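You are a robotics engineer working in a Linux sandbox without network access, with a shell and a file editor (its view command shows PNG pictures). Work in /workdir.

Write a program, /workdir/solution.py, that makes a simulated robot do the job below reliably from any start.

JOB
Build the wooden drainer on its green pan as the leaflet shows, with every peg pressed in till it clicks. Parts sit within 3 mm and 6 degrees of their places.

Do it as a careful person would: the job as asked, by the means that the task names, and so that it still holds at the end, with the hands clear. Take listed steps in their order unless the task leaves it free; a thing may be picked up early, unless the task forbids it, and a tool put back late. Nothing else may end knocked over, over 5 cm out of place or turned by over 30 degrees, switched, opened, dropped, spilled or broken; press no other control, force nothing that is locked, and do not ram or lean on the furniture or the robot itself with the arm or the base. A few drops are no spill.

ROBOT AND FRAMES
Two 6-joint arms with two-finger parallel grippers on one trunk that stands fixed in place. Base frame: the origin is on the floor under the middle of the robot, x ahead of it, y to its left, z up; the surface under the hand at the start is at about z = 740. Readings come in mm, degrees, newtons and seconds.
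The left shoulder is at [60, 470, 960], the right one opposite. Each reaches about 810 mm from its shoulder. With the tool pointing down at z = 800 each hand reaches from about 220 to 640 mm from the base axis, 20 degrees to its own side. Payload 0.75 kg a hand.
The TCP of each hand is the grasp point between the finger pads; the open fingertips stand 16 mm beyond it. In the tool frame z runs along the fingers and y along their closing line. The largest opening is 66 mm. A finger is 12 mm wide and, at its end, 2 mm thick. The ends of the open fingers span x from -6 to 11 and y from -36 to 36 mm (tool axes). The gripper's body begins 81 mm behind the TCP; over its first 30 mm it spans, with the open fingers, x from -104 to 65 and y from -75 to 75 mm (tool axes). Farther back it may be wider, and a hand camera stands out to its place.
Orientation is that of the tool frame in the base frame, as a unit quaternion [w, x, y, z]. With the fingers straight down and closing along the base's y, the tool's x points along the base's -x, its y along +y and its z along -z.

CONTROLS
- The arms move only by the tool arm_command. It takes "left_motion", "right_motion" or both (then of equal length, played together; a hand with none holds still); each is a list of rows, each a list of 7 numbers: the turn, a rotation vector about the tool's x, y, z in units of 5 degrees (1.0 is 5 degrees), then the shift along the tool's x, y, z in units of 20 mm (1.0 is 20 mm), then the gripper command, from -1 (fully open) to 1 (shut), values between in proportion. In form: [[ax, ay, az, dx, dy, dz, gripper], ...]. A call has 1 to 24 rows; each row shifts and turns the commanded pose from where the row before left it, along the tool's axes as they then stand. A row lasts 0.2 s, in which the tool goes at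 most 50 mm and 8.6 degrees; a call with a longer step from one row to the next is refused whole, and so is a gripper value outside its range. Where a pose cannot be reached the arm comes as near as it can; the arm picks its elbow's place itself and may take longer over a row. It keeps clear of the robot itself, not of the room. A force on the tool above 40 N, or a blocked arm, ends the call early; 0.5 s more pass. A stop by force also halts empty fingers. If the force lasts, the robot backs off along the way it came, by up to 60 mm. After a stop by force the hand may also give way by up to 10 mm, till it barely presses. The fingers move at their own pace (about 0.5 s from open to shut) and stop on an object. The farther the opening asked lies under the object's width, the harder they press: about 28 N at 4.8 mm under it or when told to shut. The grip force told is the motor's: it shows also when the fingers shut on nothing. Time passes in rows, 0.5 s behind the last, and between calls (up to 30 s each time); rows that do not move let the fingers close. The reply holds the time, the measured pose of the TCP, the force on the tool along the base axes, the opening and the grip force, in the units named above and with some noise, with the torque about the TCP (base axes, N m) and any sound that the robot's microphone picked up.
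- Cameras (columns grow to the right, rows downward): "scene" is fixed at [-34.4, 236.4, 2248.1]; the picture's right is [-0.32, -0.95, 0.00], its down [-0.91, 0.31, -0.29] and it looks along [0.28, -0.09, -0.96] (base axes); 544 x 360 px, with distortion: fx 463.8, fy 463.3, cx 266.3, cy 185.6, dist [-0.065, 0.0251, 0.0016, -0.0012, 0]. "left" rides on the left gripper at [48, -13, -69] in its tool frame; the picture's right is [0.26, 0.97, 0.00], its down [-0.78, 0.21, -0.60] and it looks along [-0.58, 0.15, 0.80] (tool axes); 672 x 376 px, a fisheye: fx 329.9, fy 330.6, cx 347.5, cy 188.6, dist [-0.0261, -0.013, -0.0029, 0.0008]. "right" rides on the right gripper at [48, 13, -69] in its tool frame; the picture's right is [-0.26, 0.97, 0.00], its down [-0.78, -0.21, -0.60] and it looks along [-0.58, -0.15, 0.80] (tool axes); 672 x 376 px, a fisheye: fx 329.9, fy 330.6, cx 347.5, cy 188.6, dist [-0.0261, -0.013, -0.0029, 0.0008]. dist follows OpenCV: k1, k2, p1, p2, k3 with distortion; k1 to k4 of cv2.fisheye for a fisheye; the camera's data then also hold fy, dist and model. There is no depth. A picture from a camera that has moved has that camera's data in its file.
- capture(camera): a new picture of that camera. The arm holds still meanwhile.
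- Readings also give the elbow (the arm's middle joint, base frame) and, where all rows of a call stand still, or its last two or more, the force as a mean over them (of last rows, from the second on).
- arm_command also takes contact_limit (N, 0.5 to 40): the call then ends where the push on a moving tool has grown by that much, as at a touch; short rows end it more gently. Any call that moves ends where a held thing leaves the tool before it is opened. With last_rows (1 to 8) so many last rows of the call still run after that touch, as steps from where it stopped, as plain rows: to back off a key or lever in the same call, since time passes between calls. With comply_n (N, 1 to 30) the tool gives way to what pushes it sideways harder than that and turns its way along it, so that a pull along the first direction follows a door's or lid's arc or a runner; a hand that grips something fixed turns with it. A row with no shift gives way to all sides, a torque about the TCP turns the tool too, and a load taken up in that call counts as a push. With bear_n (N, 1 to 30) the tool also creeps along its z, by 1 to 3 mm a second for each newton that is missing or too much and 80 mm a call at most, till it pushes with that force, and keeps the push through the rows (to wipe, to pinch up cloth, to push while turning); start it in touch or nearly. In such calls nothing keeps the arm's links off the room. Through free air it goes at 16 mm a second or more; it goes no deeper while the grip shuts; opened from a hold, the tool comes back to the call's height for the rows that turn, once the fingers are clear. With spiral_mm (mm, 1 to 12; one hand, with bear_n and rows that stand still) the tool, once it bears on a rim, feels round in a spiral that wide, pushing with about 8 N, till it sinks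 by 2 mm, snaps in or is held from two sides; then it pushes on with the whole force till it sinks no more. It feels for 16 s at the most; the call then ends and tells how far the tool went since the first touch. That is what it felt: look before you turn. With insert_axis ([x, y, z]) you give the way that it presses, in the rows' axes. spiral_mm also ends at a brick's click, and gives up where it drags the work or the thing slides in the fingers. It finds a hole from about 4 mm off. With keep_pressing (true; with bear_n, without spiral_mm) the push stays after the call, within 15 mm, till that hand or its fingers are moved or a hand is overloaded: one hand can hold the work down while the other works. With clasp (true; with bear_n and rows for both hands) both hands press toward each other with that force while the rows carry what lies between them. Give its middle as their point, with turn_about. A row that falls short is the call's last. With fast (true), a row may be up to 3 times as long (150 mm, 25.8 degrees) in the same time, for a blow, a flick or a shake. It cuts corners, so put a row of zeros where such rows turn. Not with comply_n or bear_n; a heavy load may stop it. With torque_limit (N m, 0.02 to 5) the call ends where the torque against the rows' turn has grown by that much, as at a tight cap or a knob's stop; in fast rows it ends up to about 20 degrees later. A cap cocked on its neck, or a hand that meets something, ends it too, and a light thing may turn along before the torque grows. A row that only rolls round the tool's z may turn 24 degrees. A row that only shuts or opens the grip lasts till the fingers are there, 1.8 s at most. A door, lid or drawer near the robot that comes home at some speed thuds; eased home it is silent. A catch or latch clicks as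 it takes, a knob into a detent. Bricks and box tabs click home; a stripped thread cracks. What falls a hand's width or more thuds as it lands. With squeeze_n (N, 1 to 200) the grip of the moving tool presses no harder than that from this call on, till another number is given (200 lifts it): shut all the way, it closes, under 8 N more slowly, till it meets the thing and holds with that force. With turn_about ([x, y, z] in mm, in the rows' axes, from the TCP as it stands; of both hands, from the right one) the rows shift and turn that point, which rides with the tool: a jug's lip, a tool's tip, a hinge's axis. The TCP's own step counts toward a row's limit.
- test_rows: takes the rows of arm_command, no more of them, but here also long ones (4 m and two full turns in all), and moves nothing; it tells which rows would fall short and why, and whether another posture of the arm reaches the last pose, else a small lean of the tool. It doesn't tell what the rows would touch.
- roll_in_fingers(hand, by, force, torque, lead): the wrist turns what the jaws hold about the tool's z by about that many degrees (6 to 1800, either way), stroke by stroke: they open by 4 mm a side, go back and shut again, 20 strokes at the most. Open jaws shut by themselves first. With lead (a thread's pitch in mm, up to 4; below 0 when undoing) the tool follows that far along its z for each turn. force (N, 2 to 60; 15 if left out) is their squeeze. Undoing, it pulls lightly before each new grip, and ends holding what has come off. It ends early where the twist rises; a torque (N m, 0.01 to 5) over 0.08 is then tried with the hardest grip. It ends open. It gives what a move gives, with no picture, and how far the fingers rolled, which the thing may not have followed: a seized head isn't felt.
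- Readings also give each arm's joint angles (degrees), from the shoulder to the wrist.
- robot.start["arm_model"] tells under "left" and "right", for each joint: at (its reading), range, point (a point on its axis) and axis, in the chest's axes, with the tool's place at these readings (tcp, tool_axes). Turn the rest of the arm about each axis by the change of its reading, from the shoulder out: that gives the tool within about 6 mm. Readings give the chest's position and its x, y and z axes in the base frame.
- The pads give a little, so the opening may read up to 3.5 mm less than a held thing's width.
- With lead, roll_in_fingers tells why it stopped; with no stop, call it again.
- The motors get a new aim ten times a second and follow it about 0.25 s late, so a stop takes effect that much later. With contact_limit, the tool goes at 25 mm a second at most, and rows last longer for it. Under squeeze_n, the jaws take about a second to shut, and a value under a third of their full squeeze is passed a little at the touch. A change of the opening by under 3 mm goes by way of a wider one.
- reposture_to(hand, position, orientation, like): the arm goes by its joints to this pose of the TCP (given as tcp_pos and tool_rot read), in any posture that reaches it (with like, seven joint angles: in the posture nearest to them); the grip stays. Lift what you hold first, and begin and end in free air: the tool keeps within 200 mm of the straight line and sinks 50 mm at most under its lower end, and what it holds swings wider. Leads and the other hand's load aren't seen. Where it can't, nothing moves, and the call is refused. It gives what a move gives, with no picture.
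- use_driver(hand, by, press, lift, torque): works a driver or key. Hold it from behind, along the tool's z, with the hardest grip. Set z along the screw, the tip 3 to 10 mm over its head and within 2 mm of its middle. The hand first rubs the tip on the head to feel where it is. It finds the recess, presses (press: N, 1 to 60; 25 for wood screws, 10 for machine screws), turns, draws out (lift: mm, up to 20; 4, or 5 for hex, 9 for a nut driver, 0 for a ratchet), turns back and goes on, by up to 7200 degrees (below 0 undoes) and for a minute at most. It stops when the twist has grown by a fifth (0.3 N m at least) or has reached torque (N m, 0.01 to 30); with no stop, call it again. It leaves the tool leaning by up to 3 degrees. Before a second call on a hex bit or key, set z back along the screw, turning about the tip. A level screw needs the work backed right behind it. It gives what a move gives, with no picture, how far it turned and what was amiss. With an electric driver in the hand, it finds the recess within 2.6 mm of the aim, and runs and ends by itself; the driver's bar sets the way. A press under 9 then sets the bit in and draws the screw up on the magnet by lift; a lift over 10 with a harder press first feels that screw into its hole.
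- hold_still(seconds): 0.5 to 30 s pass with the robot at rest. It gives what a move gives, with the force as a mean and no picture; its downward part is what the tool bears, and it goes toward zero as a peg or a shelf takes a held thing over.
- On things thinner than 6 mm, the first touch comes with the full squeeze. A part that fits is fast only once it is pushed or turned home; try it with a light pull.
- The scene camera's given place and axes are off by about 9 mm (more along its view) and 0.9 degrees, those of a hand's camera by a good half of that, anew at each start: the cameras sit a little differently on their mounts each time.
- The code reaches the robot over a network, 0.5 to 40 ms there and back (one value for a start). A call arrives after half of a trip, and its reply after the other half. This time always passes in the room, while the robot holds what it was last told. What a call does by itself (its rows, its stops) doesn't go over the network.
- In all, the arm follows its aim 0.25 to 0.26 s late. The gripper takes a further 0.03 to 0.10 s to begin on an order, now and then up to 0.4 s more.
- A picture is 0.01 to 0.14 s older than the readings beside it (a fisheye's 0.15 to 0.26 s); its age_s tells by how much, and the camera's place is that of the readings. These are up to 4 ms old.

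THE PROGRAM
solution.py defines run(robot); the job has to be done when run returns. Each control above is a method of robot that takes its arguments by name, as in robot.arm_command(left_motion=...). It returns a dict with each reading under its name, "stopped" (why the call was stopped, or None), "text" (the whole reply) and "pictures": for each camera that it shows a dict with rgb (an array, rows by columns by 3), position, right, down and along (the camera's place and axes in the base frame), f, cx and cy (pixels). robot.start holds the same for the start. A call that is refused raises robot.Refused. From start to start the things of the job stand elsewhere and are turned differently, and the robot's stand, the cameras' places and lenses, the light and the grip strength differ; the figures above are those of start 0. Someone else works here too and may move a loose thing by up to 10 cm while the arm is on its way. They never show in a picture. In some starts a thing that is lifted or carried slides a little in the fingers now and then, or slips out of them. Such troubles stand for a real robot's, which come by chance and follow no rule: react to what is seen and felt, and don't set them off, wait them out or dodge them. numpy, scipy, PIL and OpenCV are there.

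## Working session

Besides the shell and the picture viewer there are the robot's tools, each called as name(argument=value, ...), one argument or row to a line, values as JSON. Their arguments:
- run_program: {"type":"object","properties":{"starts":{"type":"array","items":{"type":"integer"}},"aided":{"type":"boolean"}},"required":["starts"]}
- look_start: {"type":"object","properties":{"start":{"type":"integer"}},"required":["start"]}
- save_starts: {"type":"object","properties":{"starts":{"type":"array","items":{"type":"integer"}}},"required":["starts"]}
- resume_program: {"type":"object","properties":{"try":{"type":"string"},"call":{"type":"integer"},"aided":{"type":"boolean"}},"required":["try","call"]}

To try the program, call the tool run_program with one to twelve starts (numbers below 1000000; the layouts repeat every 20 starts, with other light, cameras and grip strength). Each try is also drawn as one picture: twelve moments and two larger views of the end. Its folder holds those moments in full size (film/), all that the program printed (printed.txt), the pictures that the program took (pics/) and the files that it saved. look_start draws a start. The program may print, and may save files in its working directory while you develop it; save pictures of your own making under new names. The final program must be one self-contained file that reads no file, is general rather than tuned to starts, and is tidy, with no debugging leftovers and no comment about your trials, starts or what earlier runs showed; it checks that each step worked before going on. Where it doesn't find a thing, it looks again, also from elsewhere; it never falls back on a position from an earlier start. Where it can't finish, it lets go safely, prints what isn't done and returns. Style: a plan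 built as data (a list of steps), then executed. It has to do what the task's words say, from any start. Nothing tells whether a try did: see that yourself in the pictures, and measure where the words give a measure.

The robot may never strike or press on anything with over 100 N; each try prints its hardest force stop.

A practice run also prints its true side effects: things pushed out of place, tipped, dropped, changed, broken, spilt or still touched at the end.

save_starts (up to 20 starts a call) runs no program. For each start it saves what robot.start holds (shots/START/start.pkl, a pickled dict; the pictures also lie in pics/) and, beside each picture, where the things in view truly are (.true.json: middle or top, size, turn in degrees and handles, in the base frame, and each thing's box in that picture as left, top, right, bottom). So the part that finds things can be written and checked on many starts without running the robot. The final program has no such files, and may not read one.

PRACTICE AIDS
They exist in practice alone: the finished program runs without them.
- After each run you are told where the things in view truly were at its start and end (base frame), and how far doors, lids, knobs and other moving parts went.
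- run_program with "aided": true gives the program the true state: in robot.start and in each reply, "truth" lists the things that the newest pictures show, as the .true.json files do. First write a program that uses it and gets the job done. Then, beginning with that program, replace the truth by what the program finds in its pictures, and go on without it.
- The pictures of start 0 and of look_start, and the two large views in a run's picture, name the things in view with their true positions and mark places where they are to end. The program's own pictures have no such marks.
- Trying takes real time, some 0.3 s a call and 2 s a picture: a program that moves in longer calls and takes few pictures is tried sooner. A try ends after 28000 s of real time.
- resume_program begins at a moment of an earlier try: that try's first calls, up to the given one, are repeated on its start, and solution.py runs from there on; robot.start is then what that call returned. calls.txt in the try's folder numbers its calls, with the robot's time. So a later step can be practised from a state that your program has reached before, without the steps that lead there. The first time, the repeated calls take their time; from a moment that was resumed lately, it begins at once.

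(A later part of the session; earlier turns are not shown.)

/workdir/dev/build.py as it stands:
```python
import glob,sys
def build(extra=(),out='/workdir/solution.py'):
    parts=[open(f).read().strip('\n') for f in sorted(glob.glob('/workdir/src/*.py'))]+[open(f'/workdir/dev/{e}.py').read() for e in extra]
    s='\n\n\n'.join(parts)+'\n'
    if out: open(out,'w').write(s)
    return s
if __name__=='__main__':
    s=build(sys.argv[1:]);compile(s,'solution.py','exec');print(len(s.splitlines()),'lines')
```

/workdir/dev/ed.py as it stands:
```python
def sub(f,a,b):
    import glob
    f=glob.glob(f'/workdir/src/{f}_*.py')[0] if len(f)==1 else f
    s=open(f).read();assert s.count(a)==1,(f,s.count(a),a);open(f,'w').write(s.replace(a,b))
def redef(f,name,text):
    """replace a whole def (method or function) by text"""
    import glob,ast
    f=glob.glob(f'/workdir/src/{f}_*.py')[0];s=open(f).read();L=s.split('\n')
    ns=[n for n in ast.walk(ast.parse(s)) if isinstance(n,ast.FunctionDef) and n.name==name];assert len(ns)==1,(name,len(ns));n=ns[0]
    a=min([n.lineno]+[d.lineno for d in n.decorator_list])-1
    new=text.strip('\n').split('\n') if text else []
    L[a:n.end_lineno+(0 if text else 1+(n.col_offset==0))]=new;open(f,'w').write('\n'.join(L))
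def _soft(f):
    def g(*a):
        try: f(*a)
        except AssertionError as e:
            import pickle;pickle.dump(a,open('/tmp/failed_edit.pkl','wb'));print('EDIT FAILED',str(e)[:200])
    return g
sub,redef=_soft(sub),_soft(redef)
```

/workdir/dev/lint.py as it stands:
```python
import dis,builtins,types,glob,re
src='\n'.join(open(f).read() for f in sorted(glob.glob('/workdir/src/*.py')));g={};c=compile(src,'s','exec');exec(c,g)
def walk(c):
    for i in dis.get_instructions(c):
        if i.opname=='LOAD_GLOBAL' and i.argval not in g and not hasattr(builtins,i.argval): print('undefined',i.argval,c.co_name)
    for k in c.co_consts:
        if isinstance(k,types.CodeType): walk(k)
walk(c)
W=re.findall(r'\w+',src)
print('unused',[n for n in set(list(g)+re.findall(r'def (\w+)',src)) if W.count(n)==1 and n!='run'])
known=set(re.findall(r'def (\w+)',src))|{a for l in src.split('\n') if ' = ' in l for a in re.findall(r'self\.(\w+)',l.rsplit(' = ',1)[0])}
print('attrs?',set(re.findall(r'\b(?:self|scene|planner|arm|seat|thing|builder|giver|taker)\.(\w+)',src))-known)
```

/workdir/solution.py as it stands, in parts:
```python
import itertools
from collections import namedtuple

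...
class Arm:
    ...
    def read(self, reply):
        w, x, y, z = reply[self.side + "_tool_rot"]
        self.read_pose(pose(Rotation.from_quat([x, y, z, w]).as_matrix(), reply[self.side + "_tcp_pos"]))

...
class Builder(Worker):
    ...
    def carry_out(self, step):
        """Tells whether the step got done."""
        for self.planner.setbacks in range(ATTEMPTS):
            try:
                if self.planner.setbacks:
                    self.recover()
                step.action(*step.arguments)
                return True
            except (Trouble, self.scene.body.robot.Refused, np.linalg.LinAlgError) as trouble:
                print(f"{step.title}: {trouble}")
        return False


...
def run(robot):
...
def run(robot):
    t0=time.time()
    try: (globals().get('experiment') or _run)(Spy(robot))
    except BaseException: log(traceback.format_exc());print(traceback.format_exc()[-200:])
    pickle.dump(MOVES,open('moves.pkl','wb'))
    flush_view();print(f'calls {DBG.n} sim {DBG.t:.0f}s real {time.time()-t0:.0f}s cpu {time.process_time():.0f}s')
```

```bash
cd /workdir && cat src/f_fit.py src/i_planner.py
```

```text
# ---------------------------------------------------------------- matching shapes with a picture

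Fit = namedtuple("Fit", "placed info pull floor score seen share")


class Matcher:
    """Fits a rigid group of bodies to a view.

    Bodies are (shape, pose in the group's frame), blockers (shape, pose in the camera's
    frame), and "placed" is always the group's pose in the camera's frame.
    """

    def __init__(self, view, bodies, blockers=()):
        self.view, self.bodies, self.blockers = view, bodies, list(blockers)

    def samples(self, placed):
        """The edge samples that no body hides, and the weight that they have without the blockers."""
        rows = []
        for shape, local in self.bodies:
            edges = shape.edges(inverse(placed @ local)[:3, 3])
            rows.append(np.c_[apply(local, edges[:, :3]), edges[:, 3:6] @ local[:3, :3].T, edges[:, 6:]])
        rows = self.unhidden(np.vstack(rows), placed, [(shape, placed @ local) for shape, local in self.bodies])
        ahead = unit(apply(placed, rows[:, :3]))[:, 2] > 0.4
        return self.unhidden(rows[ahead], placed, self.blockers), rows[:, 6].sum()

    @staticmethod
    def unhidden(rows, placed, blockers):
        for shape, where in blockers:
            back = inverse(where)
            rows = rows[~shape.hides(back[:3, 3], apply(back @ placed, rows[:, :3]))]
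        return rows

    def linearise(self, placed, rows):
        """Pixels, edge normals, the pixels' slopes over a step of the group, and weights."""
        points = apply(placed, rows[:, :3])
        uv = self.view.project(points)
        by_shift = np.stack([self.view.project(points + 0.01 * axis) - uv for axis in placed[:3, :3].T], -1) / 0.01
        tangents = np.einsum("nij,nj->ni", by_shift, rows[:, 3:6])
        slopes = np.concatenate([-by_shift @ skew(rows[:, :3]) * RAD, by_shift], -1)
        return uv, unit(tangents[:, ::-1] * (1, -1)), slopes, rows[:, 6] * np.minimum(norm(tangents) / 4, 1)

    def fit(self, placed, cov):
        """The best fit within the covariance, or None where too little can be seen."""
        rows = self.samples(placed)[0]
        uv, normals, slopes, weights = self.linearise(placed, rows)
        shown = self.view.shows(uv)
        if weights[shown].sum() < 6:
            return None
        vague = np.sqrt(np.einsum("nij,jk,nik->n", slopes[shown], cov, slopes[shown]).mean())
        starts = [np.zeros(6)]
        if vague > 2.5:
            near = weights * (abs(uv - (self.view.width / 2, self.view.height / 2))
                              < np.array([self.view.width, self.view.height]) / 2 + vague).all(1)
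            starts = starts * int(vague < 8) + self.search(uv, normals, slopes, near, cov, vague)
        results = [self.refine(placed, cov, start) for start in starts]
        return max(results, key=lambda result: result[0])[1]

    def search(self, uv, normals, slopes, weights, cov, vague):
        """A few unlike steps that lay the edges on edges of the picture."""
        random = np.random.default_rng(0)
        bins = direction_bins(normals)
        odds = weights / np.sqrt(np.bincount(bins, weights, BINS) + 0.03 * weights.sum())[bins]
        chosen = np.searchsorted(np.cumsum(odds), (np.arange(200) + 0.5) / 200 * odds.sum())
        root = np.linalg.cholesky(cov)
        moves = (slopes[chosen] @ root).reshape(-1, 6).T
        tries = random.normal(size=(int(np.clip(20 * vague ** 2, 600, 5000)), 6)) * 1.2
        for reach in [r for r in (8, 4) if r < vague] + [2, 2]:
            spots = uv[chosen] + (tries @ moves).reshape(len(tries), -1, 2)
            scores = self.view.edge_map(reach)[(bins[chosen],) + self.view.pixels(spots)].mean(1)
            best = tries[np.argsort(0.002 * norm(tries) ** 2 - scores)[:30]]
            scatter = np.linalg.cholesky(np.linalg.inv(moves @ moves.T / 200 / (0.4 * reach) ** 2 + 4 * np.eye(6)))
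            tries = np.vstack([best, np.repeat(best, 30, 0) + random.normal(size=(900, 6)) @ scatter.T])
        kept = []
        for one in best:
            if all(abs((one - other) @ moves).max() > 5 for other in kept):
                kept.append(one)
        return [root @ one for one in kept[:2]]

    def refine(self, expected, cov, step):
        prior = np.linalg.inv(cov)
        for reach, blur, afresh in ((6, 2.5, True), (4, 1.3, False), (2, 0.8, True)):
            placed = expected @ stepped(step)
            if afresh:
                rows, whole = self.samples(placed)
                rows = rows[self.view.shows(self.view.project(apply(placed, rows[:, :3])))]
                if len(rows) < 6:
                    return -np.inf, None
            uv, normals, slopes, weights = self.linearise(placed, rows)
            slopes = np.einsum("ni,nij->nj", normals, slopes)
            offsets, clear = self.view.edges_near(uv, normals, rows[:, 7], reach)
            change = np.zeros(6)
            for _ in range(6):
                miss, trust = match(offsets - (slopes @ change)[:, None], clear, blur)
                weighted = slopes.T * (trust * weights / (2 * blur) ** 2)
                info = weighted @ slopes
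                pull = weighted @ miss + info @ (step + change)
                change = np.linalg.solve(info + prior, pull) - step
            step = step_of(stepped(step) @ stepped(change))
        placed, readable = expected @ stepped(step), np.where(self.view.glare[self.view.pixels(uv)], 0.3 + 0.7 * trust, 1)
        fit = Fit(placed, info, pull - info @ np.linalg.solve(info + prior, pull),
                  self.floor(placed, rows, uv, normals, trust * weights + 1e-9),
                  self.score(rows, weights * readable, trust), weights.sum(), rows[:, 6] @ np.sqrt(readable) / whole)
        return fit.score * min(1, fit.seen / 20) - 0.003 * step @ prior @ step, fit

    @staticmethod
    def score(rows, weights, trust):
        """The share of edges borne out, with extra weight on those across the weakest axis."""
        across = weights[:, None] * (1 - unit(rows[:, 3:6]) ** 2)
        overall = trust @ weights / weights.sum()
        return np.sqrt(overall * ((trust @ across + 2 * overall) / (across.sum(0) + 2)).min())

    def tint_match(self, placed):
        """From 0.6 to 1, how well the colour of the first body suits it."""
        shape, local = self.bodies[0]
        uv = self.view.project(apply(placed @ local, shape.core()))
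        uv = uv[self.view.shows(uv)]
        if shape.tint is None or not len(uv):
            return 1.0
        tint = np.median(np.log(self.view.colours(uv[None])[0].clip(0) + 3) @ [[1, 1], [0, -2], [-1, 1]], 0)
        return max(0.6, 1 - abs(tint - np.clip(tint, *shape.tint)) @ (1, 2))

    def floor(self, placed, rows, uv, normals, weights):
        """The error of a fit that more samples would not lessen."""
        middle = np.average(rows[:, :3], 0, weights)
        ray = middle - inverse(placed)[:3, 3]
        extent = np.sqrt(np.average((normals * (uv - np.average(uv, 0, weights))).sum(1) ** 2, 0, weights))
        cov = np.diag(np.repeat([0.1 + 6 / (extent + 5), 0.1 + norm(ray) / 1500], 3) ** 2)
        edge_error = 1.2 if self.bodies[0][0].round else 0.25
        cov[3:, 3:] += np.outer(ray, ray) * (0.002 + edge_error / (extent + 1)) ** 2
        return adjoint(at(*middle)) @ cov @ adjoint(at(*middle)).T


def template(bodies, rest, count=80):
    """Points and headings of the top edges of a resting group, with the rarer headings favoured."""
    rows = []
    for shape, local in bodies:
        where = rest @ local
        edges = shape.edges(apply(inverse(where), where[:3, 3] + 1e4 * EZ))
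        points, tangents = apply(where, edges[:, :3]), unit(edges[:, 3:6] @ where[:3, :3].T)
        top = points[:, 2].max(initial=0)
        keep = (points[:, 2] > top - 4) & (abs(tangents[:, 2]) < 0.5)
        rows.append(np.c_[points[:, :2], np.full(len(points), round(top)), heading(tangents), edges[:, 6]][keep])
    rows = np.vstack(rows)
    sector = np.round(rows[:, 3] / 90).astype(int) % 2
    odds = np.cumsum(rows[:, 4] / np.sqrt(np.bincount(sector, rows[:, 4])[sector]))
    rows = rows[np.searchsorted(odds, (np.arange(count) + 0.5) / count * odds[-1])]
    return rows[:, :3], rows[:, 3]


def proposals(view, bodies, rest, yaws, low, high, count=40):
    """Poses, between the corners low and high, at which the top edges of the resting group show best."""
    cell, headings = 3.0, 12
    camera, edge_map = view.eye.world(), view.edge_map(3 if view.fisheye else 1)
    points, directions = template(bodies, rest)
    rim = int(norm(points[:, :2]).max() / cell) + 2
    nx, ny = ((np.asarray(high) - low) / cell).astype(int) + 1
    x, y = np.meshgrid(low[0] + cell * np.arange(-rim, nx + rim), low[1] + cell * np.arange(-rim, ny + rim), indexing="ij")
    layers = {}
    for z in set(points[:, 2]):
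        ground = apply(inverse(camera), np.stack([x, y, np.full_like(x, z)], -1))
        uv = view.project(ground)
        by_x, by_y = ((view.project(ground + camera[axis, :3]) - uv).astype(np.float32) for axis in (0, 1))
        pixels = view.pixels(uv)
        for k, a in enumerate(np.arange(headings) * np.pi / headings):
            across = (direction_bins(by_x * float(np.cos(a)) + by_y * float(np.sin(a))) + BINS // 2) % BINS
            layers[z, k] = edge_map[(across,) + pixels]
    scores = np.zeros((len(yaws), nx, ny), np.float32)
    for total, yaw in zip(scores, yaws):
        cells = np.round(points @ rz(yaw)[:2].T / cell).astype(int) + rim
        for (i, j), z, k in zip(cells, points[:, 2], np.round((directions + yaw) * headings / 180) % headings):
            total += layers[z, k][i:i + nx, j:j + ny]
    best, found = scores.max(0), []
    for _ in range(count):
        i, j = np.unravel_index(best.argmax(), best.shape)
        found.append(pose(rz(yaws[scores[:, i, j].argmax()]), (low[0] + cell * i, low[1] + cell * j, 0)) @ rest)
        best[max(i - 5, 0):i + 6, max(j - 5, 0):j + 6] = -np.inf
    return found
# ---------------------------------------------------------------- planning

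Option = namedtuple("Option", "cost arm grasp turned joints", defaults=(None, None))
Meeting = namedtuple("Meeting", "giver_joints grasp turned")
Way = namedtuple("Way", "cost start meetings place")
HANDOVER_COST = 1.5
BLIND_COST = 7.0
STAND_OFF, WALL_GAP, PAN_WALL = 60.0, 14.0, 99.5


def strain(joints):
    """How awkward a posture is; infinite beyond the joints' limits."""
    room = joint_room(joints)
    twist = (joints[..., 3] / 120) ** 2 + (joints[..., 5] / 220) ** 2
    elbow = ((joints[..., 2] - joints[..., 2].clip(52, 132)) / 12) ** 2 + (np.maximum(0, 44 - joints[..., 2]) / 6) ** 2
    return np.where(room < 0, np.inf, twist + elbow + np.maximum(0, 1 - room / 8) ** 2)


class Planner:
    """Chooses grasps, meeting places and routes that keep clear of everything known."""

    def __init__(self, scene):
        self.scene, self.setbacks = scene, 0

    def dice(self):
        """Chance that falls the same way each time, and another way after each setback."""
        return np.random.default_rng(self.setbacks)

    def obstacles(self, ignore=(), arm=None):
        """Boxes of the room and the things, and of that arm if one is given."""
        boxes = self.scene.room + [box(thing.world(), *corners) for thing in self.scene.things
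                                   if thing.found and thing not in ignore for corners in thing.shape.bulk]
        if arm:
            boxes += hand_and_arm(arm)
        return boxes

    @staticmethod
    def room_at(arm, joints, opening, boxes, load=None):
        _, fore, _, tool = arm.frames(joints)
        points, radii = hand_points(opening)
        if load:
            points = np.vstack([points, apply(load.local, lattice(-load.shape.half, load.shape.half, 12))])
            radii = np.pad(radii, (0, len(points) - len(radii)))
        points = np.concatenate([apply(tool, points), apply(fore, FOREARM_POINTS)], -2)
        return clearance(points, np.r_[radii, np.full(len(FOREARM_POINTS), 48.0)], boxes)

    def detours(self, arm, ends):
        """Waypoints between two postures: first ever farther above and behind the ends, then aside as well."""
        tools = arm.frames(ends)[-1]
        ways = np.stack([(EZ, EZ), unit((arm.base.local[:3, 3] - tools[:, :3, 3]) * (1, 1, 0)), -tools[:, :3, 2]], 1)
        retreats = [(0, 0, 0), (30, 0, 0), (0, 0, 70), (70, 10, 0), (10, 110, 20), (120, 40, 0), (110, 130, 0), (190, 70, 0)]
        backed = []
        for pair in np.array(sorted(itertools.product(retreats, retreats), key=np.sum)):
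            backed.append(np.where(pair.any(1)[:, None], arm.solve(shifted(tools, (pair[:, None] @ ways)[:, 0])), ends))
        yield from backed
        dice = self.dice()
        for reach in np.linspace(10, 40, 300):
            first, last = via = backed[dice.integers(40)].copy()
            yield np.array([first, (first + last) / 2 + reach * dice.normal(size=6), last])
            end = dice.integers(2)
            via[end] = arm.solve(shifted(tools[end], dice.normal((0, 0, 40), 3 * reach)))
            yield via

    def route(self, arm, goal):
        """A free joint path to the goal, or None; close by its ends it may be as tight as they are."""
        boxes, opening = self.obstacles([arm.load], self.scene.other(arm)), max(arm.opening, arm.width)
        ends = np.array([arm.joints, goal])
        end_room = self.room_at(arm, ends, opening, boxes, arm.load)
        for via in self.detours(arm, ends):
            path = joint_line(ends[0], *via.clip(JOINT_LOW, JOINT_HIGH), ends[1])
            travelled = norm((path[:, None] - ends) * (8, 8, 6, 2, 3, 1))
            needed = np.minimum(18, (end_room - 1.5 + 0.15 * travelled).min(1))
            if all((self.room_at(arm, path[k::4], opening, boxes, arm.load) > needed[k::4]).all() for k in (0, 2, 1, 3)):
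                return path
        return None

    def way_out(self, arm):
        """The straight move, up or back along the fingers, that frees a hand; None if it is free."""
        boxes, tool = self.obstacles([arm.load], self.scene.other(arm)), arm.tool.world()
        if self.room_at(arm, arm.joints, arm.width, boxes, arm.load) > 20:
            return None
        lengths = (40, 20) if not arm.load else (30 + ENTRY[arm.load.shape], 40, 20)
        offers = []
        for length, way in itertools.product(lengths, (EZ, -tool[:3, 2])):
            path = arm.line_to(shifted(tool, length * way))
            room = self.room_at(arm, path, arm.width, boxes, arm.load)
            if joint_room(path[-1]) > -2:
                offers.append((3 * room.min() + room[-1] + (way is EZ), path))
        return max(offers, key=lambda offer: offer[0], default=(0, None))[1]

    def vantage(self, arm, points, distance, slant, unlike=(), busy=()):
        """Joints from which the hand's camera sees the points, from about that far and that much aslant.

        It avoids the rays tried before, and the busy boxes. The answer is its cost, the joints and the ray.
        """
        other, middle = self.scene.other(arm), points.mean(0)
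        bearings, slants, rolls, distances = self.dice().uniform(
            (-130, -10, -180, 0.85 * distance), (130, 75, 180, distance + 220), (8000, 4)).T
        sights = rz(heading(middle - arm.base.local[:3, 3]) + bearings) @ ry(180 - slants) @ rz(rolls)
        rays = sights[:, :, 2]
        cameras = pose(sights @ rx(-11), middle - distances[:, None] * rays)
        joints = arm.solve(cameras @ inverse(arm.eye.local))
        costs = strain(joints) / 2 + ((slants - slant) / 30) ** 2 + ((distances - distance) / 90) ** 2 + (bearings * slants / 7000) ** 2
        for ray in unlike:
            costs += 3 * np.exp(-(angle_between(rays, ray) / 20) ** 2)
        boxes, best = self.obstacles([arm.load], other) + list(busy), (np.inf, None, None)
        order = np.flatnonzero(np.isfinite(costs))
        order = order[clearance(apply(arm.frames(joints[order])[-1], np.outer((-10, -100, -190), EZ)), 45, boxes) > 20]
        shown = arm.sight.shows(arm.sight.project(apply(inverse(cameras[order]), points)))
        screens = [(block(half), inverse(frame)) for frame, half in self.obstacles([other.load], other) if frame[2, 3] > TABLE + 35]
        for cost, k, seen in sorted(zip(costs[order] + BLIND_COST * (1 - shown.mean(1)), order, shown)):
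            if cost > best[0]:
                break
            if self.room_at(arm, joints[k], OPEN, boxes, arm.load) > 25:
                for screen, back in screens if busy else ():
                    seen = seen & ~screen.hides(apply(back, cameras[k, :3, 3]), apply(back, points))
                cost = costs[k] + BLIND_COST * (1 - seen.mean())
                best = min(best, (cost, joints[k], rays[k]), key=lambda offer: offer[0])
        return best

    def options(self, thing, where, arm, ways, lift, placing=False):
        """For each grasp, the easiest free posture that has the thing at this pose or a like one; best first."""
        turned = symmetries(thing.shape)
        boxes = self.obstacles([thing])
        tools = (where @ turned)[None] @ inverse(np.array([grasp.hold for grasp in ways]))[:, None]
        if placing:
            tools = shifted(tools, np.array([grasp.drop for grasp in ways])[:, None, None] * EZ)
        joints = arm.solve(shifted(tools[:, :, None], np.outer((0, lift / 2, lift), EZ)))
        lean = angle_between(tools[..., :3, 2], -EZ)
        costs = strain(joints).max(-1) + np.where(lean < 65, (lean / (22 if placing else 35)) ** 2, np.inf)
        costs += self.dice().uniform(0, min(self.setbacks, 3), costs.shape)
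        found = []
        for grasp, grasp_costs, postures in zip(ways, costs, joints):
            for k in np.argsort(grasp_costs)[:min(8, np.isfinite(grasp_costs).sum())]:
                room = self.room_at(arm, postures[k], min(OPEN, grasp.width + 6), boxes).min()
                if room > (-3 if arm.load else -1):
                    found.append(Option(grasp_costs[k] + grasp.cost / 2 + max(0, 2 - room) / 2, arm, grasp, turned[k], postures[k, 0]))
                    break
        return sorted(found, key=lambda option: option.cost)

    def best_way(self, thing, seat, lift):
        """The holds by which the thing gets to its seat most easily: their cost, the holds and the meetings between."""
        ways, arms, holder = grasps(thing.shape), self.scene.arms, self.scene.holder(thing)
        places = [option for arm in arms for option in self.options(thing, seat, arm, ways, lift, True)]
        if holder:
            starts = [Option(0.0, holder, holder.grasp._replace(hold=thing.local))]
            places += [option._replace(cost=option.cost / 2 - 1)
                       for option in self.options(thing, seat, holder, [starts[0].grasp], lift, True)]
        else:
            starts = [option for arm in arms for option in self.options(thing, thing.world(), arm, ways, 35)]
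        relays = {arm: [Option(0.0, arm, grasp) for grasp in relay_grasps(thing.shape)] for arm in arms}
        meetings, offers = {}, []
        for start, place in itertools.product(starts, places):
            counts = (1, 3) if start.arm is not place.arm else (0,) if start.grasp is place.grasp else (2, 4)
            offers += [(start.cost + place.cost + HANDOVER_COST * count, count, start, place) for count in counts]

        def meet(giver, taker):
            if (id(giver), id(taker)) not in meetings:
                meetings[id(giver), id(taker)] = self.meeting(thing, giver, taker)
            return meetings[id(giver), id(taker)]

        def link(giver, count, place):
            """The meetings of so many handovers that end with the placing hold."""
            for taker in [place] if count == 1 else relays[self.scene.other(giver.arm)]:
                rest = meet(giver, taker) and ([] if count == 1 else link(taker, count - 1, place))
                if rest is not None:
                    return [meet(giver, taker)] + rest
            return None

        for cost, count, start, place in sorted(offers, key=lambda offer: offer[0]):
            found = link(start, count, place) if count else []
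            if found is not None:
                return Way(cost, start, found, place)
        return None

    def meeting(self, thing, giver, taker):
        """Where the giver can hold the thing out, so that the taker gets its grasp."""
        turned, opening = symmetries(thing.shape), min(OPEN, taker.grasp.width + 14)
        takes = giver.grasp.hold @ turned @ inverse(taker.grasp.hold)
        apart = (norm(apply(takes, -90 * EZ) + 90 * EZ) > 100) & (norm(apply(takes, PINCH) - PINCH) > 17)
        turned, takes = turned[apart], takes[apart]
        if not len(takes):
            return None
        hand = [box(pose(), *corners) for corners in HAND_BOXES] + finger_boxes(pose(), giver.grasp.width + 6)
        points, radii = hand_points(opening)
        room = clearance(apply(takes, points), radii, hand)
        free = room > max(3.5 - min(self.setbacks, 2), min(room.max(), 15) - 2)
        turned, takes = turned[free], takes[free]
        if not len(takes):
            return None
        dice = self.dice()
        spots = dice.uniform((-40, -120, TABLE + 130), (70, 120, TABLE + 290), (1500, 3)) + self.scene.stand.local[0, 3] * EX
        tools = pose(Rotation.random(len(spots), dice).as_matrix(), spots) @ inverse(giver.grasp.hold)
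        approach = pose(position=np.outer((0, -STAND_OFF), EZ))
        giving = giver.arm.solve(tools[:, None] @ approach)
        costs = strain(giving).sum(-1) + (norm(giving[:, 0] - giver.arm.joints) / 200) ** 2 + (spots[:, 2] - TABLE) / 300
        best = np.argsort(costs)[:200]
        tools, giving = tools[best], giving[best]
        taking = taker.arm.solve(tools[:, None, None] @ takes[None, :, None] @ approach)
        costs = costs[best, None] + strain(taking).sum(-1)
        boxes = self.obstacles([thing])
        for i, k in zip(*np.unravel_index(np.argsort(costs, None)[:min(60, np.isfinite(costs).sum())], costs.shape)):
            limbs = arm_boxes(giver.arm.frames(giving[i, 0]))[:2]
            if (self.room_at(giver.arm, giving[i], OPEN, boxes).min() > 20
                    and self.room_at(taker.arm, taking[i, k], OPEN, boxes + limbs).min() > 20
                    and clearance(apply(tools[i] @ giver.grasp.hold, thing.shape.core()), 6, boxes) > 20):
                return Meeting(giving[i, 0], taker.grasp, turned[k])
        return None

    def room_to_draw(self):
        """How far the pan can be drawn toward the robot before it meets a thing or the table's edge."""
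        pan, stand = self.scene.pan, self.scene.stand
        boxes = [box(thing.world(), -thing.shape.half, thing.shape.half) for thing in self.scene.things if not thing.rides_on(pan)]
        pulls = np.arange(0, 130, 5)
        points = apply(shifted(pan.world(), -np.outer(pulls, self.near_wall()[:3, 0])), lattice(-PAN.half, PAN.half, 15))
        room = clearance(points, 0, boxes)
        free = (room > min(10, room[0] - 1)) & (points[..., 0].min(1) > self.scene.table[0, 0] + 5)
        return pulls[np.logical_and.accumulate(free)].max(initial=0)

    def near_wall(self):
        """A frame in the pan's wall toward the robot, with x pointing into the pan."""
        pan = self.scene.pan.world()
        side = np.sign(pan[0, 1])
        return pan @ pose(rz(90 * side), (-10, -PAN_WALL * side, PAN_FLOOR + 1.5))

    def shove(self, distance):
        """The arm, and its tool's pose from the near wall, for sliding the pan that far away with both fingertips.

        They push at the nearest rail, and pull at the inside of the wall.
        """
        pan, wall, offers = self.scene.pan, self.near_wall(), []
        moved = [thing for thing in self.scene.things if thing.rides_on(pan)]
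        rail_side = PAN_WALL - RAIL_PITCH - PLATE_RAIL.half[1]
        tips, leans = ((rail_side - WALL_GAP, 0, 16), (25, 32, 40, 50)) if distance > 0 else ((WALL_GAP, 0, 0), (0, 10, 20, 30))
        for arm, lean, roll in itertools.product(self.scene.arms, leans, (0, 180)):
            touch = pose(ry(-lean) @ DOWN @ rz(roll), tips) @ at(*-FINGERTIP)
            joints = arm.solve(wall @ pose(position=[(0, 0, 40), (0, 0, 0), (distance, 0, 0), (distance, 0, 40)]) @ touch)
            room = min(self.room_at(arm, joints[:2], OPEN, self.obstacles([pan])).min(),
                       self.room_at(arm, joints[2:], OPEN, self.obstacles(moved)).min())
            if room > 0 and np.isfinite(strain(joints).max()):
                offers.append((strain(joints).max() + lean / 25, arm, touch))
        if not offers:
            raise Trouble("no hand gets at the pan to slide it")
        return min(offers, key=lambda offer: offer[0])[1:]

    def free_spot(self, arm):
        """A pose of the tool at which its load just touches the table, clear of the other things."""
        load, dice = arm.load, self.dice()
        spots = np.c_[dice.uniform(*self.scene.table + [(90, 100), (-90, -100)], (400, 2)), np.zeros(400)]
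        upright = rz(dice.uniform(0, 360, 400)) @ swing(load.world()[:3, 2], EZ) @ load.world()[:3, :3]
        tools = np.vstack([pose(upright, spots) @ inverse(load.local), pose(rz(dice.uniform(0, 360, 400)) @ DOWN, spots)])
        points = np.vstack([apply(load.local, lattice(-load.shape.half, load.shape.half, 1000)), hand_points(arm.width)[0]])
        tools = shifted(tools, np.outer(TABLE + 2 - apply(tools, points)[..., 2].min(1), EZ))
        boxes = self.obstacles([load])[1:]
        for tool in tools[joint_room(arm.solve(shifted(tools, STAND_OFF * EZ))) > 10]:
            if self.room_at(arm, arm.solve(tool), OPEN, boxes, load) > 12:
                return tool
        raise Trouble(f"no place is free for the {load.name}")
```

```bash
cd /workdir && export OMP_NUM_THREADS=1 OPENBLAS_NUM_THREADS=1 && python - <<'E'
exec(open('dev/ed.py').read())
sub('a','import itertools\nfrom collections','''"""Builds the wooden drainer on its pan, in the leaflet's order: bearers, rails, pegs, pot, divider.

The parts are found by fitting their edges to the pictures. One filter holds their poses together
with the errors of the arms and cameras, so that each picture improves both. One hand fits a part
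while the other watches it go in. Where the pan stands too far off, it is drawn nearer for the work
and pushed back after it. The steps are listed in make_plan and carried out in run.
"""

import itertools
from collections''')
sub('l','except (Trouble, self.scene.body.robot.Refused, np.linalg.LinAlgError) as trouble:','except (Trouble, self.scene.body.robot.Refused, np.linalg.LinAlgError, ArithmeticError) as trouble:')
E
python dev/build.py; python dev/lint.py; python dev/smoke.py 2>&1 | tail -3; grep -n "open(\|debug\|pickle\|truth\|TODO" solution.py; head -12 solution.py; cat dev/smoke.py | head -30
```

```text
2292 lines
unused []
attrs? {'arm'}
    if s.calls>14: raise KeyboardInterrupt('smoke ok')
                   ^^^^^^^^^^^^^^^^^^^^^^^^^^^^^^^^^^^
KeyboardInterrupt: smoke ok
"""Builds the wooden drainer on its pan, in the leaflet's order: bearers, rails, pegs, pot, divider.

The parts are found by fitting their edges to the pictures. One filter holds their poses together
with the errors of the arms and cameras, so that each picture improves both. One hand fits a part
while the other watches it go in. Where the pan stands too far off, it is drawn nearer for the work
and pushed back after it. The steps are listed in make_plan and carried out in run.
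"""

import itertools
from collections import namedtuple

import cv2
# runs solution.py for some calls against pictures of an old run
__name__='x';exec(open('/workdir/dev/fake.py').read());import runpy
class R(Fake):
    def capture(s,camera):
        s.calls+=1
        if s.calls>14: raise KeyboardInterrupt('smoke ok')
        p=dict(s.start['pictures'][camera])
        if camera!='scene':
            c=s.T[camera]@inverse(s.T0[camera])@camera_pose(p);p.update(right=c[:3,0],down=c[:3,1],along=c[:3,2],position=c[:3,3])
        return {'pictures':{camera:p},'text':''}
r=R(10);r.T0=dict(r.T);os.chdir('/tmp');runpy.run_path('/workdir/solution.py')['run'](r)
```

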